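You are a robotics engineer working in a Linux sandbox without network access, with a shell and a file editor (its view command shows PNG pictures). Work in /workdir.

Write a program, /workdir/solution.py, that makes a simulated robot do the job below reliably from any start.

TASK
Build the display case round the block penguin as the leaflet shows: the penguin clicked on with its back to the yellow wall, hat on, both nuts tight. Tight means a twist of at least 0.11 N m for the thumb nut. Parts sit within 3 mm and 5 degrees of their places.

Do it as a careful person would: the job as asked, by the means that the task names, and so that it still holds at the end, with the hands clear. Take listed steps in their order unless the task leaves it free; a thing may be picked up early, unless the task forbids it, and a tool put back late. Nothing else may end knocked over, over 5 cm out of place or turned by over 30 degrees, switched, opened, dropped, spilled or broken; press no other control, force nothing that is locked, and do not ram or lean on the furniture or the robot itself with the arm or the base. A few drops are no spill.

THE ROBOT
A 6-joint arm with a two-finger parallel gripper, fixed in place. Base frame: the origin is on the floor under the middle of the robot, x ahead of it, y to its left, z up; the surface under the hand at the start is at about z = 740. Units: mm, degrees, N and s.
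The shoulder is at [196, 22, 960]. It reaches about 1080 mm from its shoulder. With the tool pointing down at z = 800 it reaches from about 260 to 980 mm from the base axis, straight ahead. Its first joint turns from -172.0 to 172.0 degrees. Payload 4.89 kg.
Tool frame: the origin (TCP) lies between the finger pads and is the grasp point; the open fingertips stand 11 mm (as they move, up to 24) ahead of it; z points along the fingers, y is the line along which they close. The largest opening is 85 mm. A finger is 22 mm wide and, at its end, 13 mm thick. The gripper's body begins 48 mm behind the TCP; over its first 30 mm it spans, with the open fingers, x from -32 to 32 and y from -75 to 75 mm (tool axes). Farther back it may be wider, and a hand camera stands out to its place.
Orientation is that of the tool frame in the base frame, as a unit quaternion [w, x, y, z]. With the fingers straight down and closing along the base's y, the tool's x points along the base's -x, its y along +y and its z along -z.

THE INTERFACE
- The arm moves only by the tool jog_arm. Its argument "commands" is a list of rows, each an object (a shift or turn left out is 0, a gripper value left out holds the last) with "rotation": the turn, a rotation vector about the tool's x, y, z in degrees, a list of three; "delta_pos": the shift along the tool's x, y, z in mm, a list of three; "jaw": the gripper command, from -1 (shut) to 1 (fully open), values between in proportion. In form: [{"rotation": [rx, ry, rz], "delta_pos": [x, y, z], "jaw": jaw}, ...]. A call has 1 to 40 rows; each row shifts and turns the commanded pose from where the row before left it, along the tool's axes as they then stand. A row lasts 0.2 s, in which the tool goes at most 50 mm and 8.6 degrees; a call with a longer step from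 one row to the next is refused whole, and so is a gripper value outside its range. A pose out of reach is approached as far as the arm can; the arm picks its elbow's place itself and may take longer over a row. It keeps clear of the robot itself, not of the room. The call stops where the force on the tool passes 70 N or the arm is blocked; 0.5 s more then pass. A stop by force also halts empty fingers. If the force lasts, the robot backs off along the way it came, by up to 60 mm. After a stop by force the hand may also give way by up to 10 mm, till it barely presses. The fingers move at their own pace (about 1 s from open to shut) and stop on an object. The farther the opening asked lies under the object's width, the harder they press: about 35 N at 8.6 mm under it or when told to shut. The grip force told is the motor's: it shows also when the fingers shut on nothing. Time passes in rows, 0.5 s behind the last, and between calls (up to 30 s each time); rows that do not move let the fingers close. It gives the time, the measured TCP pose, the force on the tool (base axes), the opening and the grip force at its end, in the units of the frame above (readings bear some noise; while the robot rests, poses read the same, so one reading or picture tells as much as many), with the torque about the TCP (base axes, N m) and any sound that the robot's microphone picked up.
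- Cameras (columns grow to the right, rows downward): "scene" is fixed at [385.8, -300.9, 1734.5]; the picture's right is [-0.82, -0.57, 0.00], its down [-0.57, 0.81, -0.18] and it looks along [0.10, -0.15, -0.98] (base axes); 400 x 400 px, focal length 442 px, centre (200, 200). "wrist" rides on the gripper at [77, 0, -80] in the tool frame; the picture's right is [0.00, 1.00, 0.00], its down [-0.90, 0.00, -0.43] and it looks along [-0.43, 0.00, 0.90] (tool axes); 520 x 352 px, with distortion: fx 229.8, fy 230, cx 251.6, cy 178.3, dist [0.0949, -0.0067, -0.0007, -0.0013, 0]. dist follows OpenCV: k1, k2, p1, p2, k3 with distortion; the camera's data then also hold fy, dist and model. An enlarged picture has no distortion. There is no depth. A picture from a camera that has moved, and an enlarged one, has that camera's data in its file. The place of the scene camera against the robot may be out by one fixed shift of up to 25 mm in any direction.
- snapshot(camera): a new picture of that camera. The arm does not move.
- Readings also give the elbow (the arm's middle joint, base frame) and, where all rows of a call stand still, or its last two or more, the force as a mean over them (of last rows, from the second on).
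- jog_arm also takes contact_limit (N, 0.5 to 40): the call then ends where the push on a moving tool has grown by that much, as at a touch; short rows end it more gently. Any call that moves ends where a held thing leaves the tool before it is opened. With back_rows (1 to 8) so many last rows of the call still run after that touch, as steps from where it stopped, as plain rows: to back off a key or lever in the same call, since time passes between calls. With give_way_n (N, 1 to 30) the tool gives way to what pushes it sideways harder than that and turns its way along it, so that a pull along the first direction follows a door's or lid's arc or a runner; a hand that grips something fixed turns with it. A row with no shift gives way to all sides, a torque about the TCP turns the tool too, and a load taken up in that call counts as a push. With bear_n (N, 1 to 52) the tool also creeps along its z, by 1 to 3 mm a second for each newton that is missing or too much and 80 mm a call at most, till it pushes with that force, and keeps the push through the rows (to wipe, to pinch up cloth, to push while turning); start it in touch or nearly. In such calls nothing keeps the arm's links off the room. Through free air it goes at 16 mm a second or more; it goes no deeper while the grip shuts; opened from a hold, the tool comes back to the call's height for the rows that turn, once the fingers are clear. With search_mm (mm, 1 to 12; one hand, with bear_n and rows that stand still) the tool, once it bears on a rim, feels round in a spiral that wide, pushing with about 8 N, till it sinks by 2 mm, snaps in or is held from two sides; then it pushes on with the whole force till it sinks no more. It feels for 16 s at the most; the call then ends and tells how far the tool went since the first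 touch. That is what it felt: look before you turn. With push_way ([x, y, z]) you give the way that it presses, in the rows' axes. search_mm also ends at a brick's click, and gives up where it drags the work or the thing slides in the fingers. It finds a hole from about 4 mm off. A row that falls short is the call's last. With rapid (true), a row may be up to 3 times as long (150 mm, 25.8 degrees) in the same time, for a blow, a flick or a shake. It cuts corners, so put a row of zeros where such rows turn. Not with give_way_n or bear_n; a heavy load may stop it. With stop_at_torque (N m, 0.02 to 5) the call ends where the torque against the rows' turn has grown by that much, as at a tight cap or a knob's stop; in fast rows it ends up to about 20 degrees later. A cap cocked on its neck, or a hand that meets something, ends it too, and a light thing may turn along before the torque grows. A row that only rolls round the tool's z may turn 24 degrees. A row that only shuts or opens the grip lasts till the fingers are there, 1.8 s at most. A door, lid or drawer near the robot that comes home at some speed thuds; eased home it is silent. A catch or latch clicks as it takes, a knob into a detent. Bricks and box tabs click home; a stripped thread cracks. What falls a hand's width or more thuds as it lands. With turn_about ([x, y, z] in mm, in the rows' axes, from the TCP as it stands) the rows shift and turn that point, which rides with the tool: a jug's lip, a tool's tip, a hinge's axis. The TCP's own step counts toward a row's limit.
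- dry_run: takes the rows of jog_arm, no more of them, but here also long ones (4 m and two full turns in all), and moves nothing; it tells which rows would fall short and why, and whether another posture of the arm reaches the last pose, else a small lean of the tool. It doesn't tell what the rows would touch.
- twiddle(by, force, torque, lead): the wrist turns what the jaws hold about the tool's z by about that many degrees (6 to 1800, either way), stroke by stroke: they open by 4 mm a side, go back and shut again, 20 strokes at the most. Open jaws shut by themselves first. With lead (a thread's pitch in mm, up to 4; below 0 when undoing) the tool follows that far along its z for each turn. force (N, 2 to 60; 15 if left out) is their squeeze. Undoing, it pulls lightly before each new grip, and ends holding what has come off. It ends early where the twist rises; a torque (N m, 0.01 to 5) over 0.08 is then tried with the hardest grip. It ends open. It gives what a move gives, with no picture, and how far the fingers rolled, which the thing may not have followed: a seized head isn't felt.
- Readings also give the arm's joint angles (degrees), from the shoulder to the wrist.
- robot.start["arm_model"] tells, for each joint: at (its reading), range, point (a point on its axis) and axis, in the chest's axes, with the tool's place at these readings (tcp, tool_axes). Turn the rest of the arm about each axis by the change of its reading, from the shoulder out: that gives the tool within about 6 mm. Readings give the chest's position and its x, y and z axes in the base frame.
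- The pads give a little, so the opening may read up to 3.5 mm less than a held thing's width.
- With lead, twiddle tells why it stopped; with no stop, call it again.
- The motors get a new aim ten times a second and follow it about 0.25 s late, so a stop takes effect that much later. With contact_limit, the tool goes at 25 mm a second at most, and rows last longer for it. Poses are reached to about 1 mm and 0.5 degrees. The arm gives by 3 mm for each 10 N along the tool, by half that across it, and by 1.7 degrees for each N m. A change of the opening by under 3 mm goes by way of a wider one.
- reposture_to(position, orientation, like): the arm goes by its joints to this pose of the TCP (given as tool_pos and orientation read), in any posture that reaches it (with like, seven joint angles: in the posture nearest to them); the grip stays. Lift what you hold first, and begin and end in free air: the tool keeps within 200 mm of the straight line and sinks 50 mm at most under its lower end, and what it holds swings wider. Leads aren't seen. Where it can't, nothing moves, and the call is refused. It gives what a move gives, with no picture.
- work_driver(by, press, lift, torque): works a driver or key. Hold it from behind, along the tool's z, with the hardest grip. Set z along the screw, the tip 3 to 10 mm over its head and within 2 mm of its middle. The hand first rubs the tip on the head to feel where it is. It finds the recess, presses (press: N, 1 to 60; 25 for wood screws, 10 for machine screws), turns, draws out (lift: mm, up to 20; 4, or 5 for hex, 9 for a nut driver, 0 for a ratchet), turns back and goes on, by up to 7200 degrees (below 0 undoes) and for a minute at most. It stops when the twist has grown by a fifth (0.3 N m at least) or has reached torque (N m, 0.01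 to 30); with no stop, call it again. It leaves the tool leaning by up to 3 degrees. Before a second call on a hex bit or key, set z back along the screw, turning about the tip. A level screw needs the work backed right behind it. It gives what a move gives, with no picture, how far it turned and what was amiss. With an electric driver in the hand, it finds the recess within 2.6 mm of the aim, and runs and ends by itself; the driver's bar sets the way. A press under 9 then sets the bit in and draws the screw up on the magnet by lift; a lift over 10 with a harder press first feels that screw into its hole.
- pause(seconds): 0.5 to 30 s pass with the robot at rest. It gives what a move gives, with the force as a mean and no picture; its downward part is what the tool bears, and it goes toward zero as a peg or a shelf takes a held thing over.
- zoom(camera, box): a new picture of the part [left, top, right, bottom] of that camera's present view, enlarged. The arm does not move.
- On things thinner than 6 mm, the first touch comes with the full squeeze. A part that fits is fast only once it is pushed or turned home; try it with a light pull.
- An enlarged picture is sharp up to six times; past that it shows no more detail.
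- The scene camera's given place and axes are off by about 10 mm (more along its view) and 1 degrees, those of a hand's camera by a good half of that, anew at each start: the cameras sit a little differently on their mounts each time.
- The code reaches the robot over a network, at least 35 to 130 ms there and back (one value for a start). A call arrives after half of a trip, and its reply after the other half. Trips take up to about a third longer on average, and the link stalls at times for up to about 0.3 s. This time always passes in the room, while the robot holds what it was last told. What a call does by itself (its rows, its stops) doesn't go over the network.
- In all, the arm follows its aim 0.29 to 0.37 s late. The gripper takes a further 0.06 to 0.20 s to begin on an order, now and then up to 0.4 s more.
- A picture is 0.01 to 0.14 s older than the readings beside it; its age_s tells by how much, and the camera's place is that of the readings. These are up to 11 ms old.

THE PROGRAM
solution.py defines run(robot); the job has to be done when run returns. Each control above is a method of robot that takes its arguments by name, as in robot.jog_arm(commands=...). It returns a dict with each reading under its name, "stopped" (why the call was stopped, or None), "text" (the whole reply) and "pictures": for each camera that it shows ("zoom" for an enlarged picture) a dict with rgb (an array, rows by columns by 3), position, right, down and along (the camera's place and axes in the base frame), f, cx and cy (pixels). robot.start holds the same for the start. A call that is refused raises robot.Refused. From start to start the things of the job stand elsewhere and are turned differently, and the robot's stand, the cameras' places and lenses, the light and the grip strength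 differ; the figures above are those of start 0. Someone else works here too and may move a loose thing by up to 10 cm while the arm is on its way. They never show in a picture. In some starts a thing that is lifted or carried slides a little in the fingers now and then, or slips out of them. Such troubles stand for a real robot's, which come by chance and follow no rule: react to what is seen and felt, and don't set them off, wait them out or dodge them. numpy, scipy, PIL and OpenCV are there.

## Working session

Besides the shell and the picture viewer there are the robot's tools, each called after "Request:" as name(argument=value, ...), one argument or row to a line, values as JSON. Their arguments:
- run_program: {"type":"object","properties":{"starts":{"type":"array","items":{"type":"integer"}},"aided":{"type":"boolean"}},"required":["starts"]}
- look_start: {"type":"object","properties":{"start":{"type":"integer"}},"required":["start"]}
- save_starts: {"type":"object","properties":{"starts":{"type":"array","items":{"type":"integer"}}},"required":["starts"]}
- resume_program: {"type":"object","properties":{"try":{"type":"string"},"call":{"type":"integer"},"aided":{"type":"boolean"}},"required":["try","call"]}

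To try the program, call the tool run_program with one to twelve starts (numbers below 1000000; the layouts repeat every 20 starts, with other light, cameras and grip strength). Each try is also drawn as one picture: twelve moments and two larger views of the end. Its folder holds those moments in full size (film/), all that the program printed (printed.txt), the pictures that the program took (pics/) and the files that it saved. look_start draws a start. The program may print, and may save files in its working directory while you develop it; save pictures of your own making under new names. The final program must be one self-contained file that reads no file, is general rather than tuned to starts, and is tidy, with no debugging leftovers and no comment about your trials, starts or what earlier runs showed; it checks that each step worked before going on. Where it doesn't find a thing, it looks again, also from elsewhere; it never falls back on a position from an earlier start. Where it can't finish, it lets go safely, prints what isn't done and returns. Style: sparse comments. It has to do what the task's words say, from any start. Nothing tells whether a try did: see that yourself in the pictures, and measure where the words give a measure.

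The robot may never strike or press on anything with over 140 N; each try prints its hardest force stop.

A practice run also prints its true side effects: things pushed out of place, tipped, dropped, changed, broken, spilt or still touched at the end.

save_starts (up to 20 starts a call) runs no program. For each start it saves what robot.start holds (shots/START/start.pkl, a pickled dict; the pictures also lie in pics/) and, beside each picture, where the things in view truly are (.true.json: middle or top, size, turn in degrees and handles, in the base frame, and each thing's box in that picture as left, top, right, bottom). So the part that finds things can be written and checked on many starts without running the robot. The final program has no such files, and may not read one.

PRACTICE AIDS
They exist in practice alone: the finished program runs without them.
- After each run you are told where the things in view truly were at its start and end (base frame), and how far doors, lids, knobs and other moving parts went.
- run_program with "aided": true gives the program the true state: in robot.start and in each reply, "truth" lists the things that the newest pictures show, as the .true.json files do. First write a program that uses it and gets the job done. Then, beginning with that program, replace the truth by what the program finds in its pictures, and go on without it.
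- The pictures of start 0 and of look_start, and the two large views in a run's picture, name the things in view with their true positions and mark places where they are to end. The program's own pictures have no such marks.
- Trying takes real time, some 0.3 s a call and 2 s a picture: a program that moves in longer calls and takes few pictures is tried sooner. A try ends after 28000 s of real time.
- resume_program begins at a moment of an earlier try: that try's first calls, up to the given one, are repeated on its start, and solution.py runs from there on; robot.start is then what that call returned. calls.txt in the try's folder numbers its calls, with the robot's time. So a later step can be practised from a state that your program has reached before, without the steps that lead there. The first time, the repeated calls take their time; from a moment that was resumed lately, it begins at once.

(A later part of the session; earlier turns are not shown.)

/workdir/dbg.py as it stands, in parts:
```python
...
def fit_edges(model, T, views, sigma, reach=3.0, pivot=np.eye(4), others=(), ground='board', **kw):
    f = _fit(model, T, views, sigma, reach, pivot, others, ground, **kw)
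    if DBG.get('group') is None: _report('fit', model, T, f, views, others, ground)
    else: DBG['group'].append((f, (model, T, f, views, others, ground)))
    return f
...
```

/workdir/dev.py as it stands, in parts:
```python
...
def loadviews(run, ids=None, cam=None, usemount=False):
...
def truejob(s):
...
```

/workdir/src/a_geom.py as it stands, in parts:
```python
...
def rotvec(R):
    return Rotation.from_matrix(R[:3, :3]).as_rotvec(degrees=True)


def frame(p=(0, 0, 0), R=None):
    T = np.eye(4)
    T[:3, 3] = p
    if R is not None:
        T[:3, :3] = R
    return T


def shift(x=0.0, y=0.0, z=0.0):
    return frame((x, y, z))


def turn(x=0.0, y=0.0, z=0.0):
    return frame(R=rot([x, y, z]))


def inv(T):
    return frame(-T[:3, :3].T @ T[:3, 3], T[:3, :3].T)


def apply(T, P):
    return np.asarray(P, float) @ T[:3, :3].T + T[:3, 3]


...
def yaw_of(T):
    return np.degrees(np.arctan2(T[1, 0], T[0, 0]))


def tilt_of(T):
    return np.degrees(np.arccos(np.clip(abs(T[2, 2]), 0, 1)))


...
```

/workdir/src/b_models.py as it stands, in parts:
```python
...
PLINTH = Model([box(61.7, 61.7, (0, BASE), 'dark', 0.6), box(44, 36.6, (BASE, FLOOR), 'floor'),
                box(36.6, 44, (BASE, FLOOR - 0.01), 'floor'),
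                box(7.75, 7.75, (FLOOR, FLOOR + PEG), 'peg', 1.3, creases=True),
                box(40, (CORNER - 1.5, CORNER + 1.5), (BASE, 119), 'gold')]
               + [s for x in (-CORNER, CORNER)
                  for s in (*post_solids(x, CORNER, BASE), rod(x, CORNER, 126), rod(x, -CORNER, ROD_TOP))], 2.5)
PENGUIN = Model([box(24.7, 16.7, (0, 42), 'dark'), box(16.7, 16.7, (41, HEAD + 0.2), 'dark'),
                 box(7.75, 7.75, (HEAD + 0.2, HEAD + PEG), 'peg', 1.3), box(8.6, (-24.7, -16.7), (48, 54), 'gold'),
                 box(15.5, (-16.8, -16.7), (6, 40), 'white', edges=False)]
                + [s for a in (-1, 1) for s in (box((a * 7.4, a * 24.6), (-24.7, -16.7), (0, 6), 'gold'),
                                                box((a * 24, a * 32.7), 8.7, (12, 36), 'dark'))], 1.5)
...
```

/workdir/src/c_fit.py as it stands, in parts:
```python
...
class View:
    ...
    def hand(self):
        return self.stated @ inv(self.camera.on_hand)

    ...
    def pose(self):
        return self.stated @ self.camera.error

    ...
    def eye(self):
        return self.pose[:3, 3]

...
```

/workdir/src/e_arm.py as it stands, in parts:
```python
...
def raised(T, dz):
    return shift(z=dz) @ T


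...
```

```bash
cd /workdir && ls runs/ && ls runs/017_start26 | head -80 && cat runs/017_start26/log.txt | cut -c1-220 | sed -n 1,90p
```

```text
002_start1
003_start0
004_start0
005_start0
006_start0
007_start0
008_start0
008_start17
008_start2
009_start0
010_start0
011_start0
012_start19
013_start0
014_start0
015_start20
015_start21
015_start22
015_start23
015_start24
015_start25
015_start26
015_start27
015_start28
015_start29
016_start26
017_start23
017_start26
calls.txt
f001_BOARD.jpg
f002_BOARD.jpg
f003_PLINTH.jpg
f004_PLINTH.jpg
f005_PLINTH.jpg
f006_PLINTH.jpg
f007_BOARD.jpg
f008_BOARD.jpg
f009_PENGUIN.jpg
f010_PENGUIN.jpg
f011_PENGUIN.jpg
f012_PENGUIN.jpg
f013_PENGUIN.jpg
f014_PLINTH.jpg
f015_PENGUIN.jpg
f016_PLINTH.jpg
f017_PENGUIN.jpg
f018_PLINTH.jpg
f019_PENGUIN.jpg
f020_PLINTH.jpg
f021_PENGUIN.jpg
f022_PLINTH.jpg
f023_PENGUIN.jpg
f024_PLINTH.jpg
f025_PENGUIN.jpg
f026_PLINTH.jpg
f027_PENGUIN.jpg
f028_PLINTH.jpg
f029_PENGUIN.jpg
f030_PLINTH.jpg
f031_PENGUIN.jpg
f032_PLINTH.jpg
f033_PENGUIN.jpg
f034_PLINTH.jpg
f035_PENGUIN.jpg
f036_PLINTH.jpg
f037_PENGUIN.jpg
f038_PLINTH.jpg
f039_PENGUIN.jpg
f040_PLINTH.jpg
f041_PENGUIN.jpg
f042_PLINTH.jpg
f043_PENGUIN.jpg
f044_PLINTH.jpg
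f045_PENGUIN.jpg
f046_PLINTH.jpg
f047_PENGUIN.jpg
f048_PLINTH.jpg
f049_PENGUIN.jpg
f050_PLINTH.jpg
f051_PENGUIN.jpg
f052_PLINTH.jpg
f053_PENGUIN.jpg
f054_PLINTH.jpg
f055_PENGUIN.jpg
f056_PLINTH.jpg
f057_PENGUIN.jpg
f058_PLINTH.jpg
f059_PENGUIN.jpg
f060_PLINTH.jpg
f061_PENGUIN.jpg
f062_PLINTH.jpg
f063_PENGUIN.jpg
f064_PLINTH.jpg
f065_PENGUIN.jpg
f066_PLINTH.jpg
f067_PENGUIN.jpg
f068_PLINTH.jpg
f069_PENGUIN.jpg
f070_PLINTH.jpg
f071_PENGUIN.jpg
f072_PLINTH.jpg
f073_PENGUIN.jpg
f074_PLINTH.jpg
f075_PENGUIN.jpg
f076_PLINTH.jpg
f077_PENGUIN.jpg
f078_PLINTH.jpg
f079_PENGUIN.jpg
[ 11 16s] f001 fit BOARD v [2, 3, 4] 0.77 n550 d [ -2.2   2.3 -11.7  -0.   -0.   -2. ] at [ 562.3 -509.7  736.3] yaw -137.0 tilt 0.0 
[ 11 16s] f002 fit BOARD v [2, 3, 4] 0.76 n542 d [ 0.   0.1 -0.1 -0.  -0.  -0. ] at [ 562.3 -509.8  736.3] yaw -137.0 tilt 0.0 
[ 11 16s] > survey plinth
[ 11 16s]       search LID 0.95 0.94 0.85 0.85 0.84 0.75 0.37 0.36
[ 11 16s]       search PLINTH 0.81 0.71 0.65 0.59 0.57 0.56 0.55 0.55
[ 11 16s]       search HAT 0.79 0.77 0.76 0.75 0.51 0.32 0.32 0.32
[ 11 16s]       search PENGUIN 0.80 0.78 0.77 0.75 0.74 0.72 0.70 0.60
[ 11 16s]       search NUT 0.92 0.92 0.89 0.89 0.87 0.87 0.86 0.84
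[ 11 16s]       search NUT 0.87 0.87 0.86 0.86 0.83 0.82 0.77 0.42
[ 11 16s]     plinth [ 570. -440.  735.] -140 0 ERR [  0.4  -4.6 -12.6] low -13.3 yaw 3 tilt 0
[ 11 16s]     penguin [ 268. -664.  729.] -99 0 ERR [ -4.5  -6.4 -15.2] low -11.0 yaw -50 tilt 17
[ 11 16s]     hat [ 427. -410.  733.] 6 0 ERR [ -1.4  -4.1 -12.9] low -6.9 yaw -1 tilt 16
[ 11 16s]     lid [ 495. -694.  734.] 58 0 ERR [  2.2  -4.6 -13.2] low -13.7 yaw 1 tilt 0
[ 11 16s]     left nut [ 754. -412.  735.] -9 0 ERR [  1.5  -2.7 -12.9] low -12.9 yaw -4 tilt 0
[ 11 16s]     right nut [ 601. -604.  737.] 15 0 ERR [  3.2  -5.5 -11.5] low -11.5 yaw -5 tilt 0
[ 11 16s] < survey cpu 10.7
[ 11 16s] > calibrate
[ 32 60s] f003 fit PLINTH v [5, 6, 7, 8, 9, 10, 11] 0.42 n2451 d [-0.7 -1.7  4.9  0.  -0.  -2. ] at [ 569.8 -437.8  739.6] yaw -141.6 tilt 0.0 ERR [-0.2 -2.8 -7.7] low -8.4 yaw 1 tilt 0
[ 32 60s] f004 fit PLINTH v [5, 6, 7, 8, 9, 10, 11] 0.85 n5040 d [-1.8 -2.4  6.6  0.  -0.  -1.5] at [ 569.7 -434.8  746.2] yaw -143.1 tilt 0.0 ERR [-0.3  0.2 -1.1] low -1.8 yaw -0 tilt 0
[ 32 60s] f005 fit PLINTH v [5, 6, 7, 8, 9, 10, 11] 0.85 n5037 d [ 0.  0.  0.  0. -0. -0.] at [ 569.7 -434.8  746.2] yaw -143.1 tilt 0.0 ERR [-0.3  0.2 -1.1] low -1.8 yaw -0 tilt 0
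[ 32 60s] f006 fit PLINTH v [5, 6, 7, 8, 9, 10, 11] 0.85 n5037 d [ 0. -0. -0.  0. -0.  0.] at [ 569.7 -434.8  746.2] yaw -143.1 tilt 0.0 ERR [-0.3  0.2 -1.1] low -1.8 yaw -0 tilt 0
[ 32 60s] f007 fit BOARD v [2, 3, 4] 0.80 n574 d [-1.2 -3.1  0.  -0.   0.  -0.2] at [ 561.1 -506.7  746.2] yaw -137.3 tilt 0.0 
[ 32 60s] f008 fit BOARD v [2, 3, 4] 0.80 n573 d [-0. -0.  0.  0. -0. -0.] at [ 561.1 -506.7  746.2] yaw -137.3 tilt 0.0 
[ 32 60s]     camera p=[ -0.19  -4.16 -10.47] r=[-0.46  0.13  0.48] True
[ 32 60s] < calibrate cpu 12.8
[ 32 60s] > survey
[ 32 60s]       search LID 0.97 0.96 0.90 0.84 0.84 0.83 0.37 0.36
[ 32 60s]       search HAT 0.80 0.79 0.77 0.77 0.56 0.33 0.33 0.31
[ 32 60s]       search PENGUIN 0.81 0.77 0.77 0.77 0.73 0.71 0.68 0.63
[ 32 60s]       search NUT 0.91 0.91 0.91 0.89 0.88 0.88 0.87 0.86
[ 32 60s]       search NUT 0.88 0.87 0.87 0.86 0.86 0.78 0.75 0.42
[ 32 60s]     plinth [ 570. -435.  746.] -143 0 ERR [-0.3  0.2 -1.1] low -1.8 yaw -0 tilt 0
[ 32 60s]     penguin [ 264. -660.  738.] -94 0 ERR [-8.6 -3.2 -6.6] low -2.4 yaw -45 tilt 17
[ 32 60s]     hat [ 427. -405.  743.] 3 0 ERR [-1.4  0.7 -3. ] low 3.0 yaw -4 tilt 16
[ 32 60s]     lid [ 493. -690.  745.] -32 0 ERR [-0.3 -0.8 -2.1] low -2.6 yaw 1 tilt 0
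[ 32 60s]     left nut [ 754. -410.  745.] -8 0 ERR [ 1.2 -1.  -3. ] low -3.0 yaw -3 tilt 0
[ 32 60s]     right nut [ 598. -600.  747.] -9 0 ERR [ 0.2 -1.6 -1.3] low -1.4 yaw 1 tilt 0
[ 32 60s] < survey cpu 7.1
[ 32 60s] > examine penguin
[ 38 88s] f009 measure PENGUIN v [12, 13] 0.24 n160 d [-4.3 -0.2  3.5  0.5  2.4  0.7] at [ 264.5 -656.2  741.2] yaw -93.3 tilt 2.4 ERR [-8.9 -0.5 -3.2] low -0.1 yaw -44 tilt 17
[ 38 88s]       search PENGUIN 0.87 0.71 0.69 0.66 0.64
[ 38 88s] f010 measure PENGUIN v [12, 13] 0.71 n462 d [-9.4 14.7  4.  14.5  5.1 44. ] at [ 279.7 -647.8  745.7] yaw -49.1 tilt 17.0 ERR [-0.3 -0.9 -1.4] low -1.8 yaw -0 tilt 17
[ 38 88s] < examine cpu 6.0
[ 38 88s] > plan penguin
[ 38 88s]     grasp {'merit': np.float64(12.994424172014094), 'pose': 'p=[ 0.    0.   69.07] r=[ 127.28 -127.28   -0.  ]', 'opening': 51}
[ 38 88s] > pick penguin
[ 42 103s] f011 fit PENGUIN v [14] 0.61 n207 d [-0.3  0.1 -0.  -0.   0.   0.1] at [ 279.6 -647.6  745.7] yaw -49.0 tilt 17.0 ERR [-0.4 -0.7 -1.4] low -1.8 yaw 0 tilt 17
[ 45 109s] f012 fit PENGUIN v [15] 0.74 n190 d [ 0.5  2.  -0.2  0.9 -0.1 -0.1] at [ 280.8 -647.5  745.9] yaw -49.0 tilt 17.8 ERR [-0.6  0.2 -1.4] low -1.8 yaw -0 tilt 17
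[ 46 112s] > insert penguin
[ 50 121s] f013 check_hold PENGUIN v [16] 0.60 n162 d [-0.  -1.2 -3.5 -0.7  0.   0.1] at [ 570.7 -434.5  873.3] yaw -142.9 tilt 0.7 ERR [ 0.4 -1.8 -1. ] low 0.9 yaw 0 tilt 4
[ 50 121s]       shares 0.60/162 0.56/151 0.56/151 0.53/150 0.52/145 0.40/113 0.44/125 0.38/108 0.39/122
[ 50 121s] f014 fit PLINTH v [16] 0.84 n361 d [ 0.2 -0.2 -0.   0.  -0.  -0. ] at [ 569.4 -434.8  746.2] yaw -143.1 tilt 0.0 ERR [-0.6  0.2 -1.1] low -1.8 yaw -0 tilt 0
[ 52 130s] f015 check_hold PENGUIN v [17] 0.57 n155 d [-0.3 -0.6 -4.3 -0.3  0.2 -0.1] at [ 570.1 -434.8  782.3] yaw -143.6 tilt 0.4 ERR [ 0.8 -1.3 -1. ] low 0.1 yaw -1 tilt 4
[ 52 130s]       shares 0.54/147 0.57/155 0.56/151 0.49/136 0.49/139 0.43/102 0.45/107 0.35/78 0.33/69
[ 52 130s] f016 fit PLINTH v [17] 0.81 n274 d [-0.3  0.   0.   0.  -0.   0.1] at [ 569.6 -434.6  746.2] yaw -143.1 tilt 0.0 ERR [-0.4  0.4 -1.1] low -1.8 yaw -0 tilt 0
[ 53 133s]     jog_arm {'contact_limit': 4} -> TOUCH [571.3, -434.6, 855.6] F [-0.1, 0.6, 1.3] M [-0.01, -0.05, -0.02] w 32.0 33.7 
[ 54 133s] f017 check_hold PENGUIN v [18] 0.59 n161 d [-0.4 -0.8 -4.5 -0.5  0.3 -0. ] at [ 570.1 -434.7  782. ] yaw -143.6 tilt 0.3 ERR [ 0.9 -1.4 -1.2] low -0.1 yaw -1 tilt 4
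[ 54 133s]       shares 0.57/155 0.57/155 0.59/161 0.52/147 0.42/117 0.43/103 0.41/98 0.36/80 0.36/75
[ 54 133s] f018 fit PLINTH v [18] 0.79 n267 d [ 0.1  0.   0.   0.  -0.   0. ] at [ 569.6 -434.7  746.2] yaw -143.1 tilt 0.0 ERR [-0.4  0.3 -1.1] low -1.8 yaw -0 tilt 0
[ 57 138s] f019 check_hold PENGUIN v [19] 0.60 n161 d [-0.3 -1.  -4.3 -0.6  0.2  0. ] at [ 569.4 -434.6  783.7] yaw -143.0 tilt 0.3 ERR [ 0.8 -1.5 -1.6] low -0.4 yaw -0 tilt 4
[ 57 138s]       shares 0.51/138 0.60/161 0.59/159 0.50/141 0.49/136 0.40/97 0.41/100 0.33/78 0.32/72
[ 57 138s] f020 fit PLINTH v [19] 0.82 n281 d [ 0.  -0.1  0.   0.  -0.   0. ] at [ 569.5 -434.6  746.2] yaw -143.0 tilt 0.0 ERR [-0.5  0.4 -1.1] low -1.8 yaw -0 tilt 0
[ 58 141s]     jog_arm {'contact_limit': 4} -> TOUCH [569.9, -434.9, 855.6] F [0.2, -0.2, 0.0] M [-0.02, -0.02, 0.04] w 32.0 34.4 
[ 59 141s] f021 check_hold PENGUIN v [20] 0.59 n160 d [-0.3 -1.  -4.3 -0.6  0.2  0. ] at [ 569.4 -434.9  782.1] yaw -143.0 tilt 0.3 ERR [ 0.9 -1.7 -1.2] low -0.0 yaw -0 tilt 4
[ 59 141s]       shares 0.51/138 0.59/160 0.55/149 0.51/142 0.48/134 0.44/106 0.44/103 0.34/71 0.38/81
[ 59 141s] f022 fit PLINTH v [20] 0.78 n263 d [ 0.1  0.2  0.   0.  -0.  -0. ] at [ 569.5 -434.8  746.2] yaw -143.1 tilt 0.0 ERR [-0.5  0.2 -1.1] low -1.8 yaw -0 tilt 0
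[ 62 146s] f023 check_hold PENGUIN v [21] 0.60 n162 d [-0.3 -1.  -4.3 -0.6  0.2 -0. ] at [ 569.3 -434.7  783.8] yaw -143.1 tilt 0.3 ERR [-0.3 -1.6 -1.5] low -0.3 yaw -0 tilt 4
[ 62 146s]       shares 0.51/138 0.60/162 0.57/155 0.48/135 0.46/129 0.38/93 0.42/102 0.34/81 0.29/66
[ 62 146s] f024 fit PLINTH v [21] 0.82 n280 d [ 0.1 -0.2  0.   0.  -0.   0. ] at [ 569.4 -434.7  746.2] yaw -143.1 tilt 0.0 ERR [-0.6  0.3 -1.1] low -1.8 yaw -0 tilt 0
[ 64 149s] f025 check_hold PENGUIN v [22] 0.66 n180 d [-0.5 -1.1 -4.3 -0.7  0.3 -0. ] at [ 568.7 -435.6  783.5] yaw -143.0 tilt 0.4 ERR [ 0.6 -1.4 -1.8] low 0.3 yaw -0 tilt 4
[ 64 149s]       shares 0.56/153 0.66/180 0.63/172 0.53/149 0.47/132 0.43/105 0.41/99 0.37/86 0.30/65
[ 64 149s] f026 fit PLINTH v [22] 0.82 n281 d [-0.5  0.1 -0.   0.  -0.  -0. ] at [ 569.8 -434.6  746.2] yaw -143.1 tilt 0.0 ERR [-0.2  0.4 -1.1] low -1.8 yaw -0 tilt 0
[ 65 152s]     jog_arm {'contact_limit': 4} -> TOUCH [569.8, -435.8, 855.6] F [0.6, 1.1, 0.2] M [0.01, -0.01, -0.02] w 32.0 34.0 
[ 66 152s] f027 check_hold PENGUIN v [23] 0.60 n162 d [ 0.3 -0.9 -4.3 -0.6 -0.3  0.1] at [ 567.9 -436.4  782.2] yaw -142.9 tilt 0.9 ERR [ 0.  -2.  -1.1] low -0.3 yaw 0 tilt 4
[ 66 152s]       shares 0.58/159 0.60/162 0.55/150 0.54/151 0.51/142 0.41/99 0.42/100 0.35/72 0.31/65
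[ 66 152s] f028 fit PLINTH v [23] 0.80 n273 d [ 0.4 -0.1  0.   0.  -0.   0. ] at [ 569.5 -434.7  746.2] yaw -143.1 tilt 0.0 ERR [-0.5  0.3 -1.1] low -1.8 yaw -0 tilt 0
[ 69 157s] f029 check_hold PENGUIN v [24] 0.53 n144 d [-0.2 -0.7 -4.5 -0.5  0.1 -0. ] at [ 570.1 -434.3  783.3] yaw -143.1 tilt 0.2 ERR [ 0.6 -2.1 -1.9] low -0.8 yaw -0 tilt 4
[ 69 157s]       shares 0.52/142 0.53/143 0.53/144 0.52/146 0.46/127 0.38/95 0.40/95 0.35/83 0.30/66
[ 69 157s] f030 fit PLINTH v [24] 0.81 n275 d [ 0.1  0.   0.   0.  -0.  -0. ] at [ 569.4 -434.8  746.2] yaw -143.1 tilt 0.0 ERR [-0.6  0.2 -1.1] low -1.8 yaw -0 tilt 0
[ 70 160s]     jog_arm {'contact_limit': 4} -> TOUCH [570.8, -434.1, 855.5] F [0.0, 0.0, -0.3] M [-0.02, -0.01, 0.02] w 32.0 33.7 
[ 71 160s] f031 check_hold PENGUIN v [25] 0.54 n153 d [  0.2  -1.5 -10.7  -0.9  -0.1  -0.1] at [ 569.7 -433.9  775.5] yaw -143.1 tilt 0.2 ERR [ 0.3 -1.8 -7.7] low -6.6 yaw -0 tilt 4
[ 71 160s]       shares 0.50/136 0.55/148 0.53/146 0.54/153 0.48/136 0.45/107 0.44/105 0.37/76 0.38/82
[ 71 160s] f032 fit PLINTH v [25] 0.81 n279 d [-0.2  0.1  0.   0.  -0.  -0. ] at [ 569.7 -434.8  746.2] yaw -143.1 tilt 0.0 ERR [-0.3  0.2 -1.1] low -1.8 yaw -0 tilt 0
[ 72 163s]     jog_arm {'contact_limit': 12} -> TOUCH [570.9, -434.3, 855.4] F [0.1, 0.0, 1.6] M [-0.05, -0.02, -0.02] w 32.0 33.9 
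[ 73 166s]     jog_arm {'contact_limit': 25} -> TOUCH [571.2, -435.0, 855.3] F [0.1, -0.4, 1.1] M [-0.04, 0.03, -0.02] w 32.0 33.9 
[ 74 169s]     jog_arm {'contact_limit': 40} -> TOUCH [572.1, -435.4, 848.0] F [0.7, -2.3, 3.2] M [-0.1, -0.02, -0.01] w 32.0 33.7 
[ 75 169s] f033 check_hold PENGUIN v [26] 0.62 n159 d [ 0.3 -0.6  0.8 -0.3 -0.3  0.1] at [ 571.6 -436.   779.6] yaw -143.0 tilt 0.5 ERR [ 1.  -2.5 -3.7] low -2.6 yaw 0 tilt 1
[ 75 169s]       shares 0.62/159 0.50/129 0.52/143 0.38/85 0.43/96 0.30/61 0.35/72 0.29/57 0.27/54
[ 75 169s] f034 fit PLINTH v [26] 0.81 n273 d [ 0.1  0.1  0.   0.  -0.   0. ] at [ 569.7 -434.9  746.2] yaw -143.1 tilt 0.0 ERR [-0.3  0.1 -1.1] low -1.8 yaw -0 tilt 0
[ 78 174s] f035 check_hold PENGUIN v [27] 0.63 n161 d [-0.4 -0.7  0.8 -0.4  0.3 -0.1] at [ 570.  -433.5  782.4] yaw -143.7 tilt 0.7 ERR [ 1.4 -1.7 -2.8] low -2.9 yaw 0 tilt 2
```

View /workdir/start0/pics/000_scene.png

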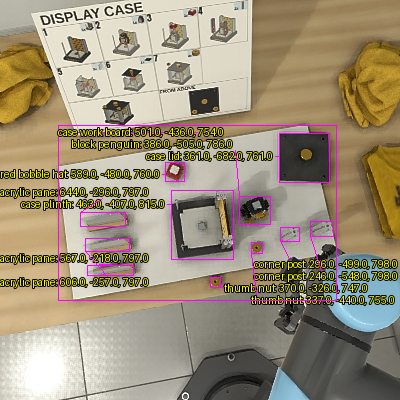

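```bash
cd /workdir && python3 m.py /tmp/a.jpg 2 0.9 runs/017_start26/f011_PENGUIN.jpg runs/017_start26/f012_PENGUIN.jpg runs/017_start26/f013_PENGUIN.jpg runs/017_start26/f015_PENGUIN.jpg && cat m.py; cat runs/017_start26/calls.txt | sed -n 40,56p | cut -c1-250
```

```text
import sys,cv2,numpy as np,glob
out,cols,sc=sys.argv[1],int(sys.argv[2]),float(sys.argv[3])
ims=[cv2.imread(f) for f in sys.argv[4:]]
H=max(i.shape[0] for i in ims);W=max(i.shape[1] for i in ims)
r=[]
for f,i in zip(sys.argv[4:],ims):
    c=np.zeros((H,W,3),np.uint8);c[:i.shape[0],:i.shape[1]]=i
    c=cv2.resize(c,None,fx=sc,fy=sc,interpolation=cv2.INTER_CUBIC if sc>1 else cv2.INTER_AREA)
    cv2.putText(c,'/'.join(f.split('/')[-2:])[-28:-4],(3,12),0,0.45,(255,0,255),1);r.append(c)
while len(r)%cols: r.append(r[0]*0)
cv2.imwrite(out,np.vstack([np.hstack(r[i:i+cols]) for i in range(0,len(r),cols)]))
40 98.4 s jog_arm
41 103.4 s jog_arm
42 103.5 s zoom
43 107.1 s jog_arm
44 109.1 s jog_arm
45 109.2 s zoom
46 112.0 s jog_arm
47 114.4 s jog_arm
48 118.2 s jog_arm
49 121.0 s jog_arm
50 121.1 s zoom
51 130.3 s jog_arm
52 130.4 s zoom
53 133.3 s jog_arm
54 133.4 s zoom
55 136.3 s jog_arm
56 137.8 s jog_arm
```

View /tmp/a.jpg

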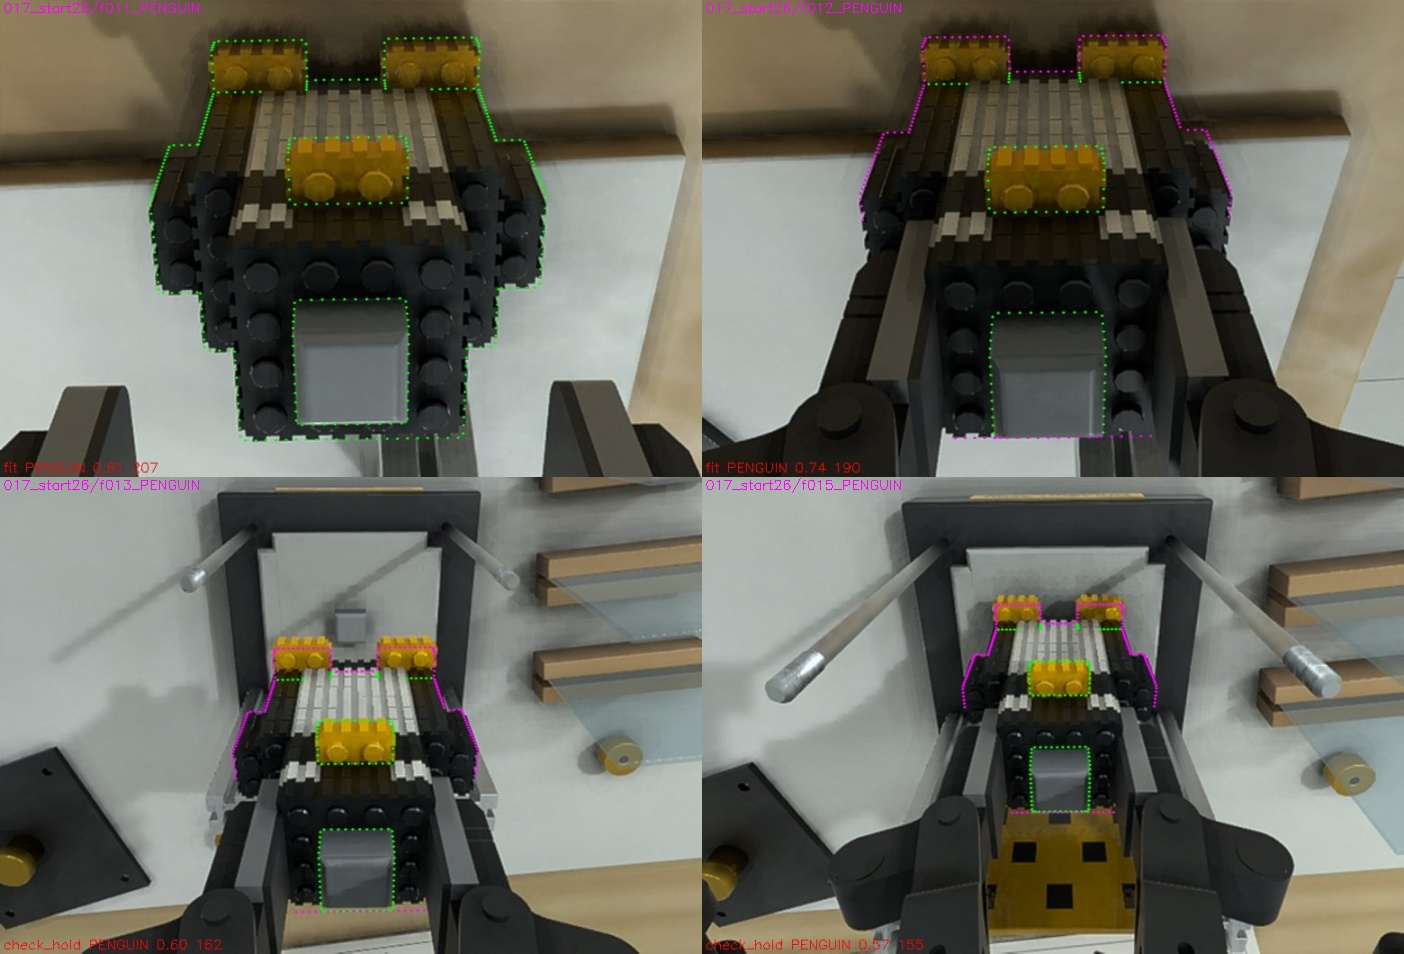

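```bash
cd /workdir && for r in runs/015_start2* runs/016* runs/017*; do echo $r $(ls $r/v*.pkl | wc -l); done; cat runs/017_start23/log.txt | cut -c1-200 | grep -v search | sed -n 1,40p; cat truth.py
```

```text
runs/015_start20 4
runs/015_start21 4
runs/015_start22 4
runs/015_start23 4
runs/015_start24 4
runs/015_start25 4
runs/015_start26 4
runs/015_start27 4
runs/015_start28 4
runs/015_start29 4
runs/016_start26 51
runs/017_start23 44
runs/017_start26 145
[ 11 15s] f001 fit BOARD v [2, 3, 4] 0.77 n550 d [  1.9   7.2 -10.4  -0.    0.   -0.3] at [ 575.9 -427.3  737.6] yaw -135.3 tilt 0.0 
[ 11 15s] f002 fit BOARD v [2, 3, 4] 0.77 n548 d [-0.1 -0.1 -0.2 -0.   0.  -0. ] at [ 575.9 -427.2  737.4] yaw -135.3 tilt 0.0 
[ 11 15s] > survey plinth
[ 11 15s]     plinth [ 643. -468.  735.] 92 0 ERR [  6.4   5.9 -12.1] low -12.8 yaw -1 tilt 0
[ 11 15s]     penguin [ 675. -650.  729.] 68 0 ERR [138.3 -74.8 -19.7] low -19.5 yaw -58 tilt 0
[ 11 15s]     hat [ 457. -441.  736.] 46 0 ERR [  5.    6.7 -11.7] low -11.7 yaw -2 tilt 0
[ 11 15s]     lid [ 434. -653.  733.] 59 0 ERR [  7.1   5.2 -14.1] low -14.6 yaw 2 tilt 0
[ 11 15s]     left nut [ 430. -389.  738.] -10 0 ERR [  6.3   6.8 -10.4] low -10.5 yaw 2 tilt 0
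[ 11 15s]     right nut [ 505. -294.  739.] -7 0 ERR [ 4.6  7.8 -8.9] low -8.9 yaw 7 tilt 0
[ 11 15s] < survey cpu 11.6
[ 11 15s] > calibrate
[ 32 60s] f003 fit PLINTH v [5, 6, 7, 8, 9, 10, 11] 0.40 n2364 d [-9.  -1.1  5.4 -0.  -0.   0.6] at [ 644.9 -477.   740.5] yaw 92.9 tilt 0.0 ERR [ 7.9 -3.  -6.8] low -7.5 yaw -0 tilt 0
[ 32 60s] f004 fit PLINTH v [5, 6, 7, 8, 9, 10, 11] 0.51 n2924 d [-0.2  2.8  3.8  0.   0.   0.3] at [ 642.  -477.4  744.3] yaw 93.2 tilt 0.0 ERR [ 5.  -3.4 -3. ] low -3.7 yaw 0 tilt 0
[ 32 60s] f005 fit PLINTH v [5, 6, 7, 8, 9, 10, 11] 0.56 n3225 d [-0.3  0.9  2.4  0.   0.  -0.3] at [ 641.1 -477.7  746.7] yaw 92.9 tilt 0.0 ERR [ 4.1 -3.7 -0.6] low -1.3 yaw -0 tilt 0
[ 32 60s] f006 fit PLINTH v [5, 6, 7, 8, 9, 10, 11] 0.56 n3201 d [-0.  0. -0.  0.  0. -0.] at [ 641.1 -477.7  746.7] yaw 92.9 tilt 0.0 ERR [ 4.1 -3.7 -0.6] low -1.3 yaw -0 tilt 0
[ 32 60s]     camera p=[0. 0. 0.] r=[0. 0. 0.] False
[ 32 60s] < calibrate cpu 12.0
[ 41 87s] > survey plinth
[ 41 87s]     plinth [ 636. -486.  737.] 95 0 ERR [ -1.1 -12.4 -10.8] low -11.5 yaw 2 tilt 0
[ 41 87s]     penguin [ 670. -677.  731.] -27 0 ERR [ 128.  -103.3  -17.1] low -16.8 yaw -153 tilt 0
[ 41 87s]     hat [ 451. -459.  736.] 53 0 ERR [ -1.1 -11.  -11.7] low -11.7 yaw 5 tilt 0
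[ 41 87s]     lid [ 427. -671.  736.] 59 0 ERR [ -0.1 -12.5 -11.7] low -12.2 yaw 2 tilt 0
[ 41 87s]     left nut [ 423. -408.  736.] -26 0 ERR [ -0.9 -11.5 -12.2] low -12.3 yaw 1 tilt 0
[ 41 87s]     right nut [ 497. -313.  735.] -1 0 ERR [ -2.6 -10.7 -12.8] low -12.8 yaw -2 tilt 0
[ 41 87s] < survey cpu 12.1
[ 41 87s] > calibrate
[ 62 134s] f007 fit PLINTH v [15, 16, 17, 18, 19, 20, 21] 0.42 n2529 d [ 3.4 -6.  -1.1 -0.  -0.  -2.7] at [ 641.6 -482.5  735.5] yaw 92.5 tilt 0.0 ERR [  4.6  -8.5 -11.8] low -12.5 yaw -0 tilt 0
[ 62 134s] f008 fit PLINTH v [15, 16, 17, 18, 19, 20, 21] 0.54 n3212 d [4.2 0.6 5.5 0.  0.  1.4] at [ 640.8 -478.4  741. ] yaw 93.9 tilt 0.0 ERR [ 3.8 -4.4 -6.3] low -7.0 yaw 1 tilt 0
[ 62 134s] f009 fit PLINTH v [15, 16, 17, 18, 19, 20, 21] 0.57 n3355 d [ 1.2  0.6  2.2  0.   0.  -0.4] at [ 640.1 -477.2  743.1] yaw 93.5 tilt 0.0 ERR [ 3.1 -3.2 -4.2] low -4.9 yaw 1 tilt 0
[ 62 134s] f010 fit PLINTH v [15, 16, 17, 18, 19, 20, 21] 0.57 n3378 d [ 0.2  0.2  0.6  0.   0.  -0.2] at [ 639.8 -477.   743.7] yaw 93.4 tilt 0.0 ERR [ 2.8 -3.  -3.6] low -4.3 yaw 0 tilt 0
[ 62 134s]     camera p=[0. 0. 0.] r=[0. 0. 0.] False
[ 62 134s] < calibrate cpu 12.2
[ 72 165s] > survey plinth
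[ 72 165s]     plinth [ 598. -589.  737.] -176 0 ERR [ -38.8 -115.3  -10.5] low -11.2 yaw 91 tilt 0
[ 72 165s]     penguin [ 799. -106.  729.] -131 0 ERR [256.1 473.8 -19. ] low -18.8 yaw 103 tilt 0
[ 72 165s]     hat [ 444. -454.  739.] -43 0 ERR [-8.5 -6.3 -9.5] low -9.5 yaw -1 tilt 0
[ 72 165s]     lid [ 422. -668.  735.] 58 0 ERR [ -5.1  -9.8 -12. ] low -12.5 yaw 1 tilt 0
[ 72 165s]     left nut [ 491. -309.  739.] -28 0 ERR [-9.1 -6.5 -8.8] low -8.8 yaw 1 tilt 0
[ 72 165s]     right nut [ 417. -402.  742.] 17 0 ERR [-7.1 -6.  -5.7] low -5.7 yaw -1 tilt 0
[ 72 165s] < survey cpu 12.1
import json,numpy as np
def things(s):
    d={}
    out=[]
    for c in ('scene','wrist'):
        for t in json.load(open(f'/workdir/shots/{s%20}/pics/000_{c}.true.json'))['things']:
            if not any(o['name']==t['name'] and o['centre']==t['centre'] for o in out): out.append(t)
    return out
def board(s):
    T=things(s)
    posts=sorted([t['centre'][:2] for t in T if t['name']=='corner post'],key=lambda p:-p[0])
    panes=sorted([t['centre'][:2] for t in T if t['name']=='acrylic pane'],key=lambda p:p[0])
    A=np.array([(190,-100),(260,-100),(-200,-108.5),(-200,-53.5),(-200,1.5)],float);B=np.array(posts+panes)
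    a,b=A-A.mean(0),B-B.mean(0)
    yaw=np.arctan2((a[:,0]*b[:,1]-a[:,1]*b[:,0]).sum(),(a*b).sum())
    R=np.array([[np.cos(yaw),-np.sin(yaw)],[np.sin(yaw),np.cos(yaw)]])
    return B.mean(0)-R@A.mean(0),np.degrees(yaw)
```

```bash
cd /workdir && export OMP_NUM_THREADS=1 && cat > e10.py <<'EOF'
from dev import *
import time
def tp(v):
    t=[t for t in v.truth if t['name']=='case plinth'][0]; return t
for run,ids,T0 in (('017_start23',range(5,12),shift(643,-468,735)@turn(z=92)),('017_start23',range(15,22),shift(636,-486,737)@turn(z=95)),('017_start26',range(5,12),shift(570,-440,735)@turn(z=-140)),('016_start26',range(5,12),shift(570,-440,735)@turn(z=-140))):
    vs=loadviews(run,ids);cam=vs[0].camera
    t=time.time()
    fits=[fit_edges(PLINTH,T0,[v],[8,8,8,0,0,3],18) for v in vs]
    for f in fits: print('  %.2f %d'%(f.share,f.count),f.T[:3,3],'%.1f'%yaw_of(f.T))
    good=[(f.T,v) for f,v in zip(fits,vs) if f.good(0.55,100)]
    A=np.vstack([np.c_[np.eye(3),-v.pose[:3,:3]] for _,v in good]+[0.1*np.eye(6)[3:]])
    x=np.linalg.lstsq(A,np.concatenate([T[:3,3] for T,_ in good]+[np.zeros(3)]),rcond=None)[0]
    print(x,time.time()-t)
    cam.error=shift(*x[3:]);T=frame(x[:3],max(fits,key=lambda f:f.share).T[:3,:3])
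    for reach in (6,3):
        f=fit_edges(PLINTH,T,vs,[6,6,8,0,0,3],reach,calibrate=True);T=f.T
        print('%.2f %d'%(f.share,f.count),T[:3,3],yaw_of(T),cam.error[:3,3],rotvec(cam.error),time.time()-t)
    print(tp(vs[0])['centre'],tp(vs[0])['yaw'])
EOF
python3 e10.py
```

```text
  0.88 736 [ 647.69 -471.04  737.11] 93.4
  0.74 665 [ 640.43 -466.88  735.23] 92.9
  0.76 518 [ 645.16 -476.72  734.54] 93.4
  0.80 708 [ 643.52 -481.16  737.14] 93.2
  0.75 637 [ 634.62 -482.29  735.62] 92.7
  0.76 642 [ 630.16 -469.49  735.4 ] 93.0
  0.77 703 [ 632.54 -465.7   733.65] 93.4
[ 637.49 -474.11  745.29   -8.21    2.01  -10.24] 5.099810600280762
0.85 4923 [ 637.45 -474.24  746.27] 92.747760175367 [ -5.1   -0.88 -10.57] [-0.72 -0.71  0.26] 8.303019523620605
0.85 4925 [ 637.45 -474.24  746.26] 92.74838558820754 [ -5.1   -0.9  -10.56] [-0.73 -0.71  0.26] 10.529527425765991
[637.0, -474.0, 815.0] 93.0
  0.87 720 [ 647.51 -471.21  737.54] 93.4
  0.56 526 [ 640.92 -473.3   734.72] 93.0
  0.77 543 [ 645.11 -477.25  735.32] 93.4
  0.75 673 [ 642.39 -481.78  736.78] 93.3
  0.77 658 [ 634.41 -482.51  735.31] 92.7
  0.75 609 [ 629.74 -468.93  734.59] 92.9
  0.74 658 [ 632.6  -465.56  733.41] 93.4
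[ 637.29 -474.95  743.23   -7.75    0.75   -8.55] 4.5514867305755615
0.85 5030 [ 637.32 -474.32  746.38] 92.79897512818224 [ -5.39  -0.74 -10.89] [-0.67 -0.66  0.24] 8.172894716262817
0.85 5024 [ 637.31 -474.32  746.37] 92.80025795053707 [ -5.39  -0.75 -10.88] [-0.67 -0.66  0.24] 10.420931816101074
[637.0, -474.0, 815.0] 93.0
  0.80 694 [ 576.87 -440.91  740.26] -142.6
  0.81 708 [ 571.18 -436.5   736.16] -142.7
  0.80 611 [ 567.65 -438.01  736.17] -142.7
  0.88 750 [ 565.8  -441.54  738.32] -142.8
  0.80 714 [ 563.61 -433.76  737.14] -142.8
  0.74 641 [ 571.43 -433.29  735.17] -142.6
  0.72 578 [ 574.53 -427.23  737.95] -142.7
[ 569.63 -434.87  745.85    0.34   -2.25  -10.54] 3.4928536415100098
0.85 5033 [ 569.66 -434.82  746.19] -143.1242049257252 [ -0.18  -4.17 -10.48] [-0.47  0.13  0.48] 6.18972635269165
0.85 5034 [ 569.66 -434.82  746.21] -143.1249310116608 [ -0.19  -4.18 -10.49] [-0.47  0.13  0.48] 8.245039224624634
[570.0, -435.0, 815.0] -143.0
  0.91 880 [ 572.1  -438.88  737.36] -142.5
  0.94 786 [ 572.61 -437.93  735.59] -142.5
  0.92 843 [ 572.5  -439.5   737.45] -142.6
  0.88 791 [ 573.44 -437.91  737.96] -142.5
  0.92 762 [ 570.66 -440.28  736.75] -142.5
  0.92 851 [ 572.26 -439.31  737.56] -142.6
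  0.00 0 [ 570. -440.  735.] -140.0
[ 570.12 -436.54  737.23    0.17   -3.3    -0.79] 4.07125449180603
0.93 5037 [ 569.83 -435.07  738.5 ] -143.18332356115414 [-0.01 -4.94 -2.6 ] [-0.38  0.09  0.57] 7.1208436489105225
0.93 5041 [ 569.84 -435.08  738.91] -143.18326539090708 [ 0.   -4.83 -2.98] [-0.38  0.09  0.56] 9.158933639526367
[570.0, -435.0, 815.0] -143.0
```

```bash
cd /workdir && export OMP_NUM_THREADS=1 && cat > e11.py <<'EOF'
from dev import *
import time
run='017_start26'
v0=loadviews(run,[15],usemount=True)[0]
T=shift(280.8,-647.5,745.9)
j=truejob(26)
P=j.parts[0].T
f=fit_edges(PENGUIN,raised(P,-1.5),[v0],[2,2,2,2,2,2],4);print(f.share,f.T[:3,3],tilt_of(f.T))
hold=inv(v0.hand)@f.T
for i in list(range(16,40,2)):
    v=loadviews(run,[i],usemount=True)[0];t=time.time()
    tr=[t for t in v.truth if t['name']=='block penguin'][0]
    for ground in (None,):
        fits=[]
        for s in (-3,4,11,18):
            T=raised(v.hand@hold,-s);pivot=inv(T)@v.hand@shift(z=5)
            fits.append(fit_edges(PENGUIN,T,[v],[1.5,.3,3,.4,3,.5],6,pivot,(),ground))
        f=max(fits,key=lambda f:f.count*f.share);D=inv(v.hand)@f.T@inv(hold)
        print(i,ground,' '.join('%.2f/%d'%(f.share,f.count) for f in fits),D[:3,3],rotvec(D),'err',apply(f.T,PENGUIN.centre)-tr['centre'],'tilt %.1f'%tilt_of(f.T),tr['tilt'],'%.1fs'%(time.time()-t))
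EOF
python3 e11.py
```

```text
0.6446280991735537 [ 281.08 -647.31  745.57] 17.798016846060655
16 None 0.83/218 0.83/217 0.82/215 0.65/172 [-0.2   0.02  4.45] [-0.06  3.91  0.03] err [-0.21 -0.93 -2.11] tilt 3.9 4 0.9s
18 None 0.85/222 0.85/223 0.86/226 0.66/176 [-0.93  0.01  5.14] [-0.01  4.8  -0.03] err [ 0.08 -0.61 -1.99] tilt 4.4 4 0.9s
20 None 0.83/217 0.84/219 0.84/222 0.56/163 [-0.95  0.03  5.26] [-0.04  4.7  -0.08] err [ 0.23 -1.08 -2.19] tilt 4.1 4 0.9s
22 None 0.84/219 0.84/221 0.85/222 0.63/170 [-0.88  0.04  5.17] [0.01 4.74 0.01] err [-0.17 -0.8  -2.75] tilt 4.3 4 1.0s
24 None 0.86/225 0.87/228 0.87/227 0.61/171 [-0.76  0.02  4.95] [-0.04  4.58 -0.08] err [-0.2  -1.17 -2.53] tilt 4.0 4 1.0s
26 None 0.86/223 0.84/216 0.57/157 0.43/121 [ 1.05  0.07 -1.75] [-0.02  2.47  0.03] err [ 0.15 -1.01 -2.99] tilt 1.7 1 1.1s
28 None 0.83/214 0.83/215 0.57/155 0.52/147 [ 0.91  0.04 -1.59] [-0.02  2.61  0.02] err [-0.34 -1.22 -2.58] tilt 2.2 2 1.0s
30 None 0.83/215 0.83/214 0.54/148 0.53/149 [ 1.2   0.07 -1.89] [-0.02  2.33  0.1 ] err [-0.19 -0.71 -2.1 ] tilt 2.0 2 1.0s
32 None 0.81/210 0.83/214 0.79/203 0.55/154 [ 1.    0.07 -1.67] [-0.02  2.55 -0.11] err [ 0.09 -0.97 -2.07] tilt 2.0 2 1.1s
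34 None 0.82/212 0.81/208 0.80/206 0.54/152 [ 1.24  0.01 -1.97] [0.04 2.38 0.19] err [-0.65 -0.97 -1.89] tilt 1.8 2 0.8s
36 None 0.83/213 0.84/216 0.58/160 0.48/133 [ 0.99  0.05 -1.66] [-0.05  2.5  -0.07] err [ 0.08 -0.56 -2.68] tilt 2.1 2 0.9s
38 None 0.80/207 0.78/201 0.58/160 0.42/117 [ 1.3   0.02 -1.95] [-0.04  1.93 -0.03] err [-0.46 -1.08 -2.65] tilt 1.8 2 0.9s
```

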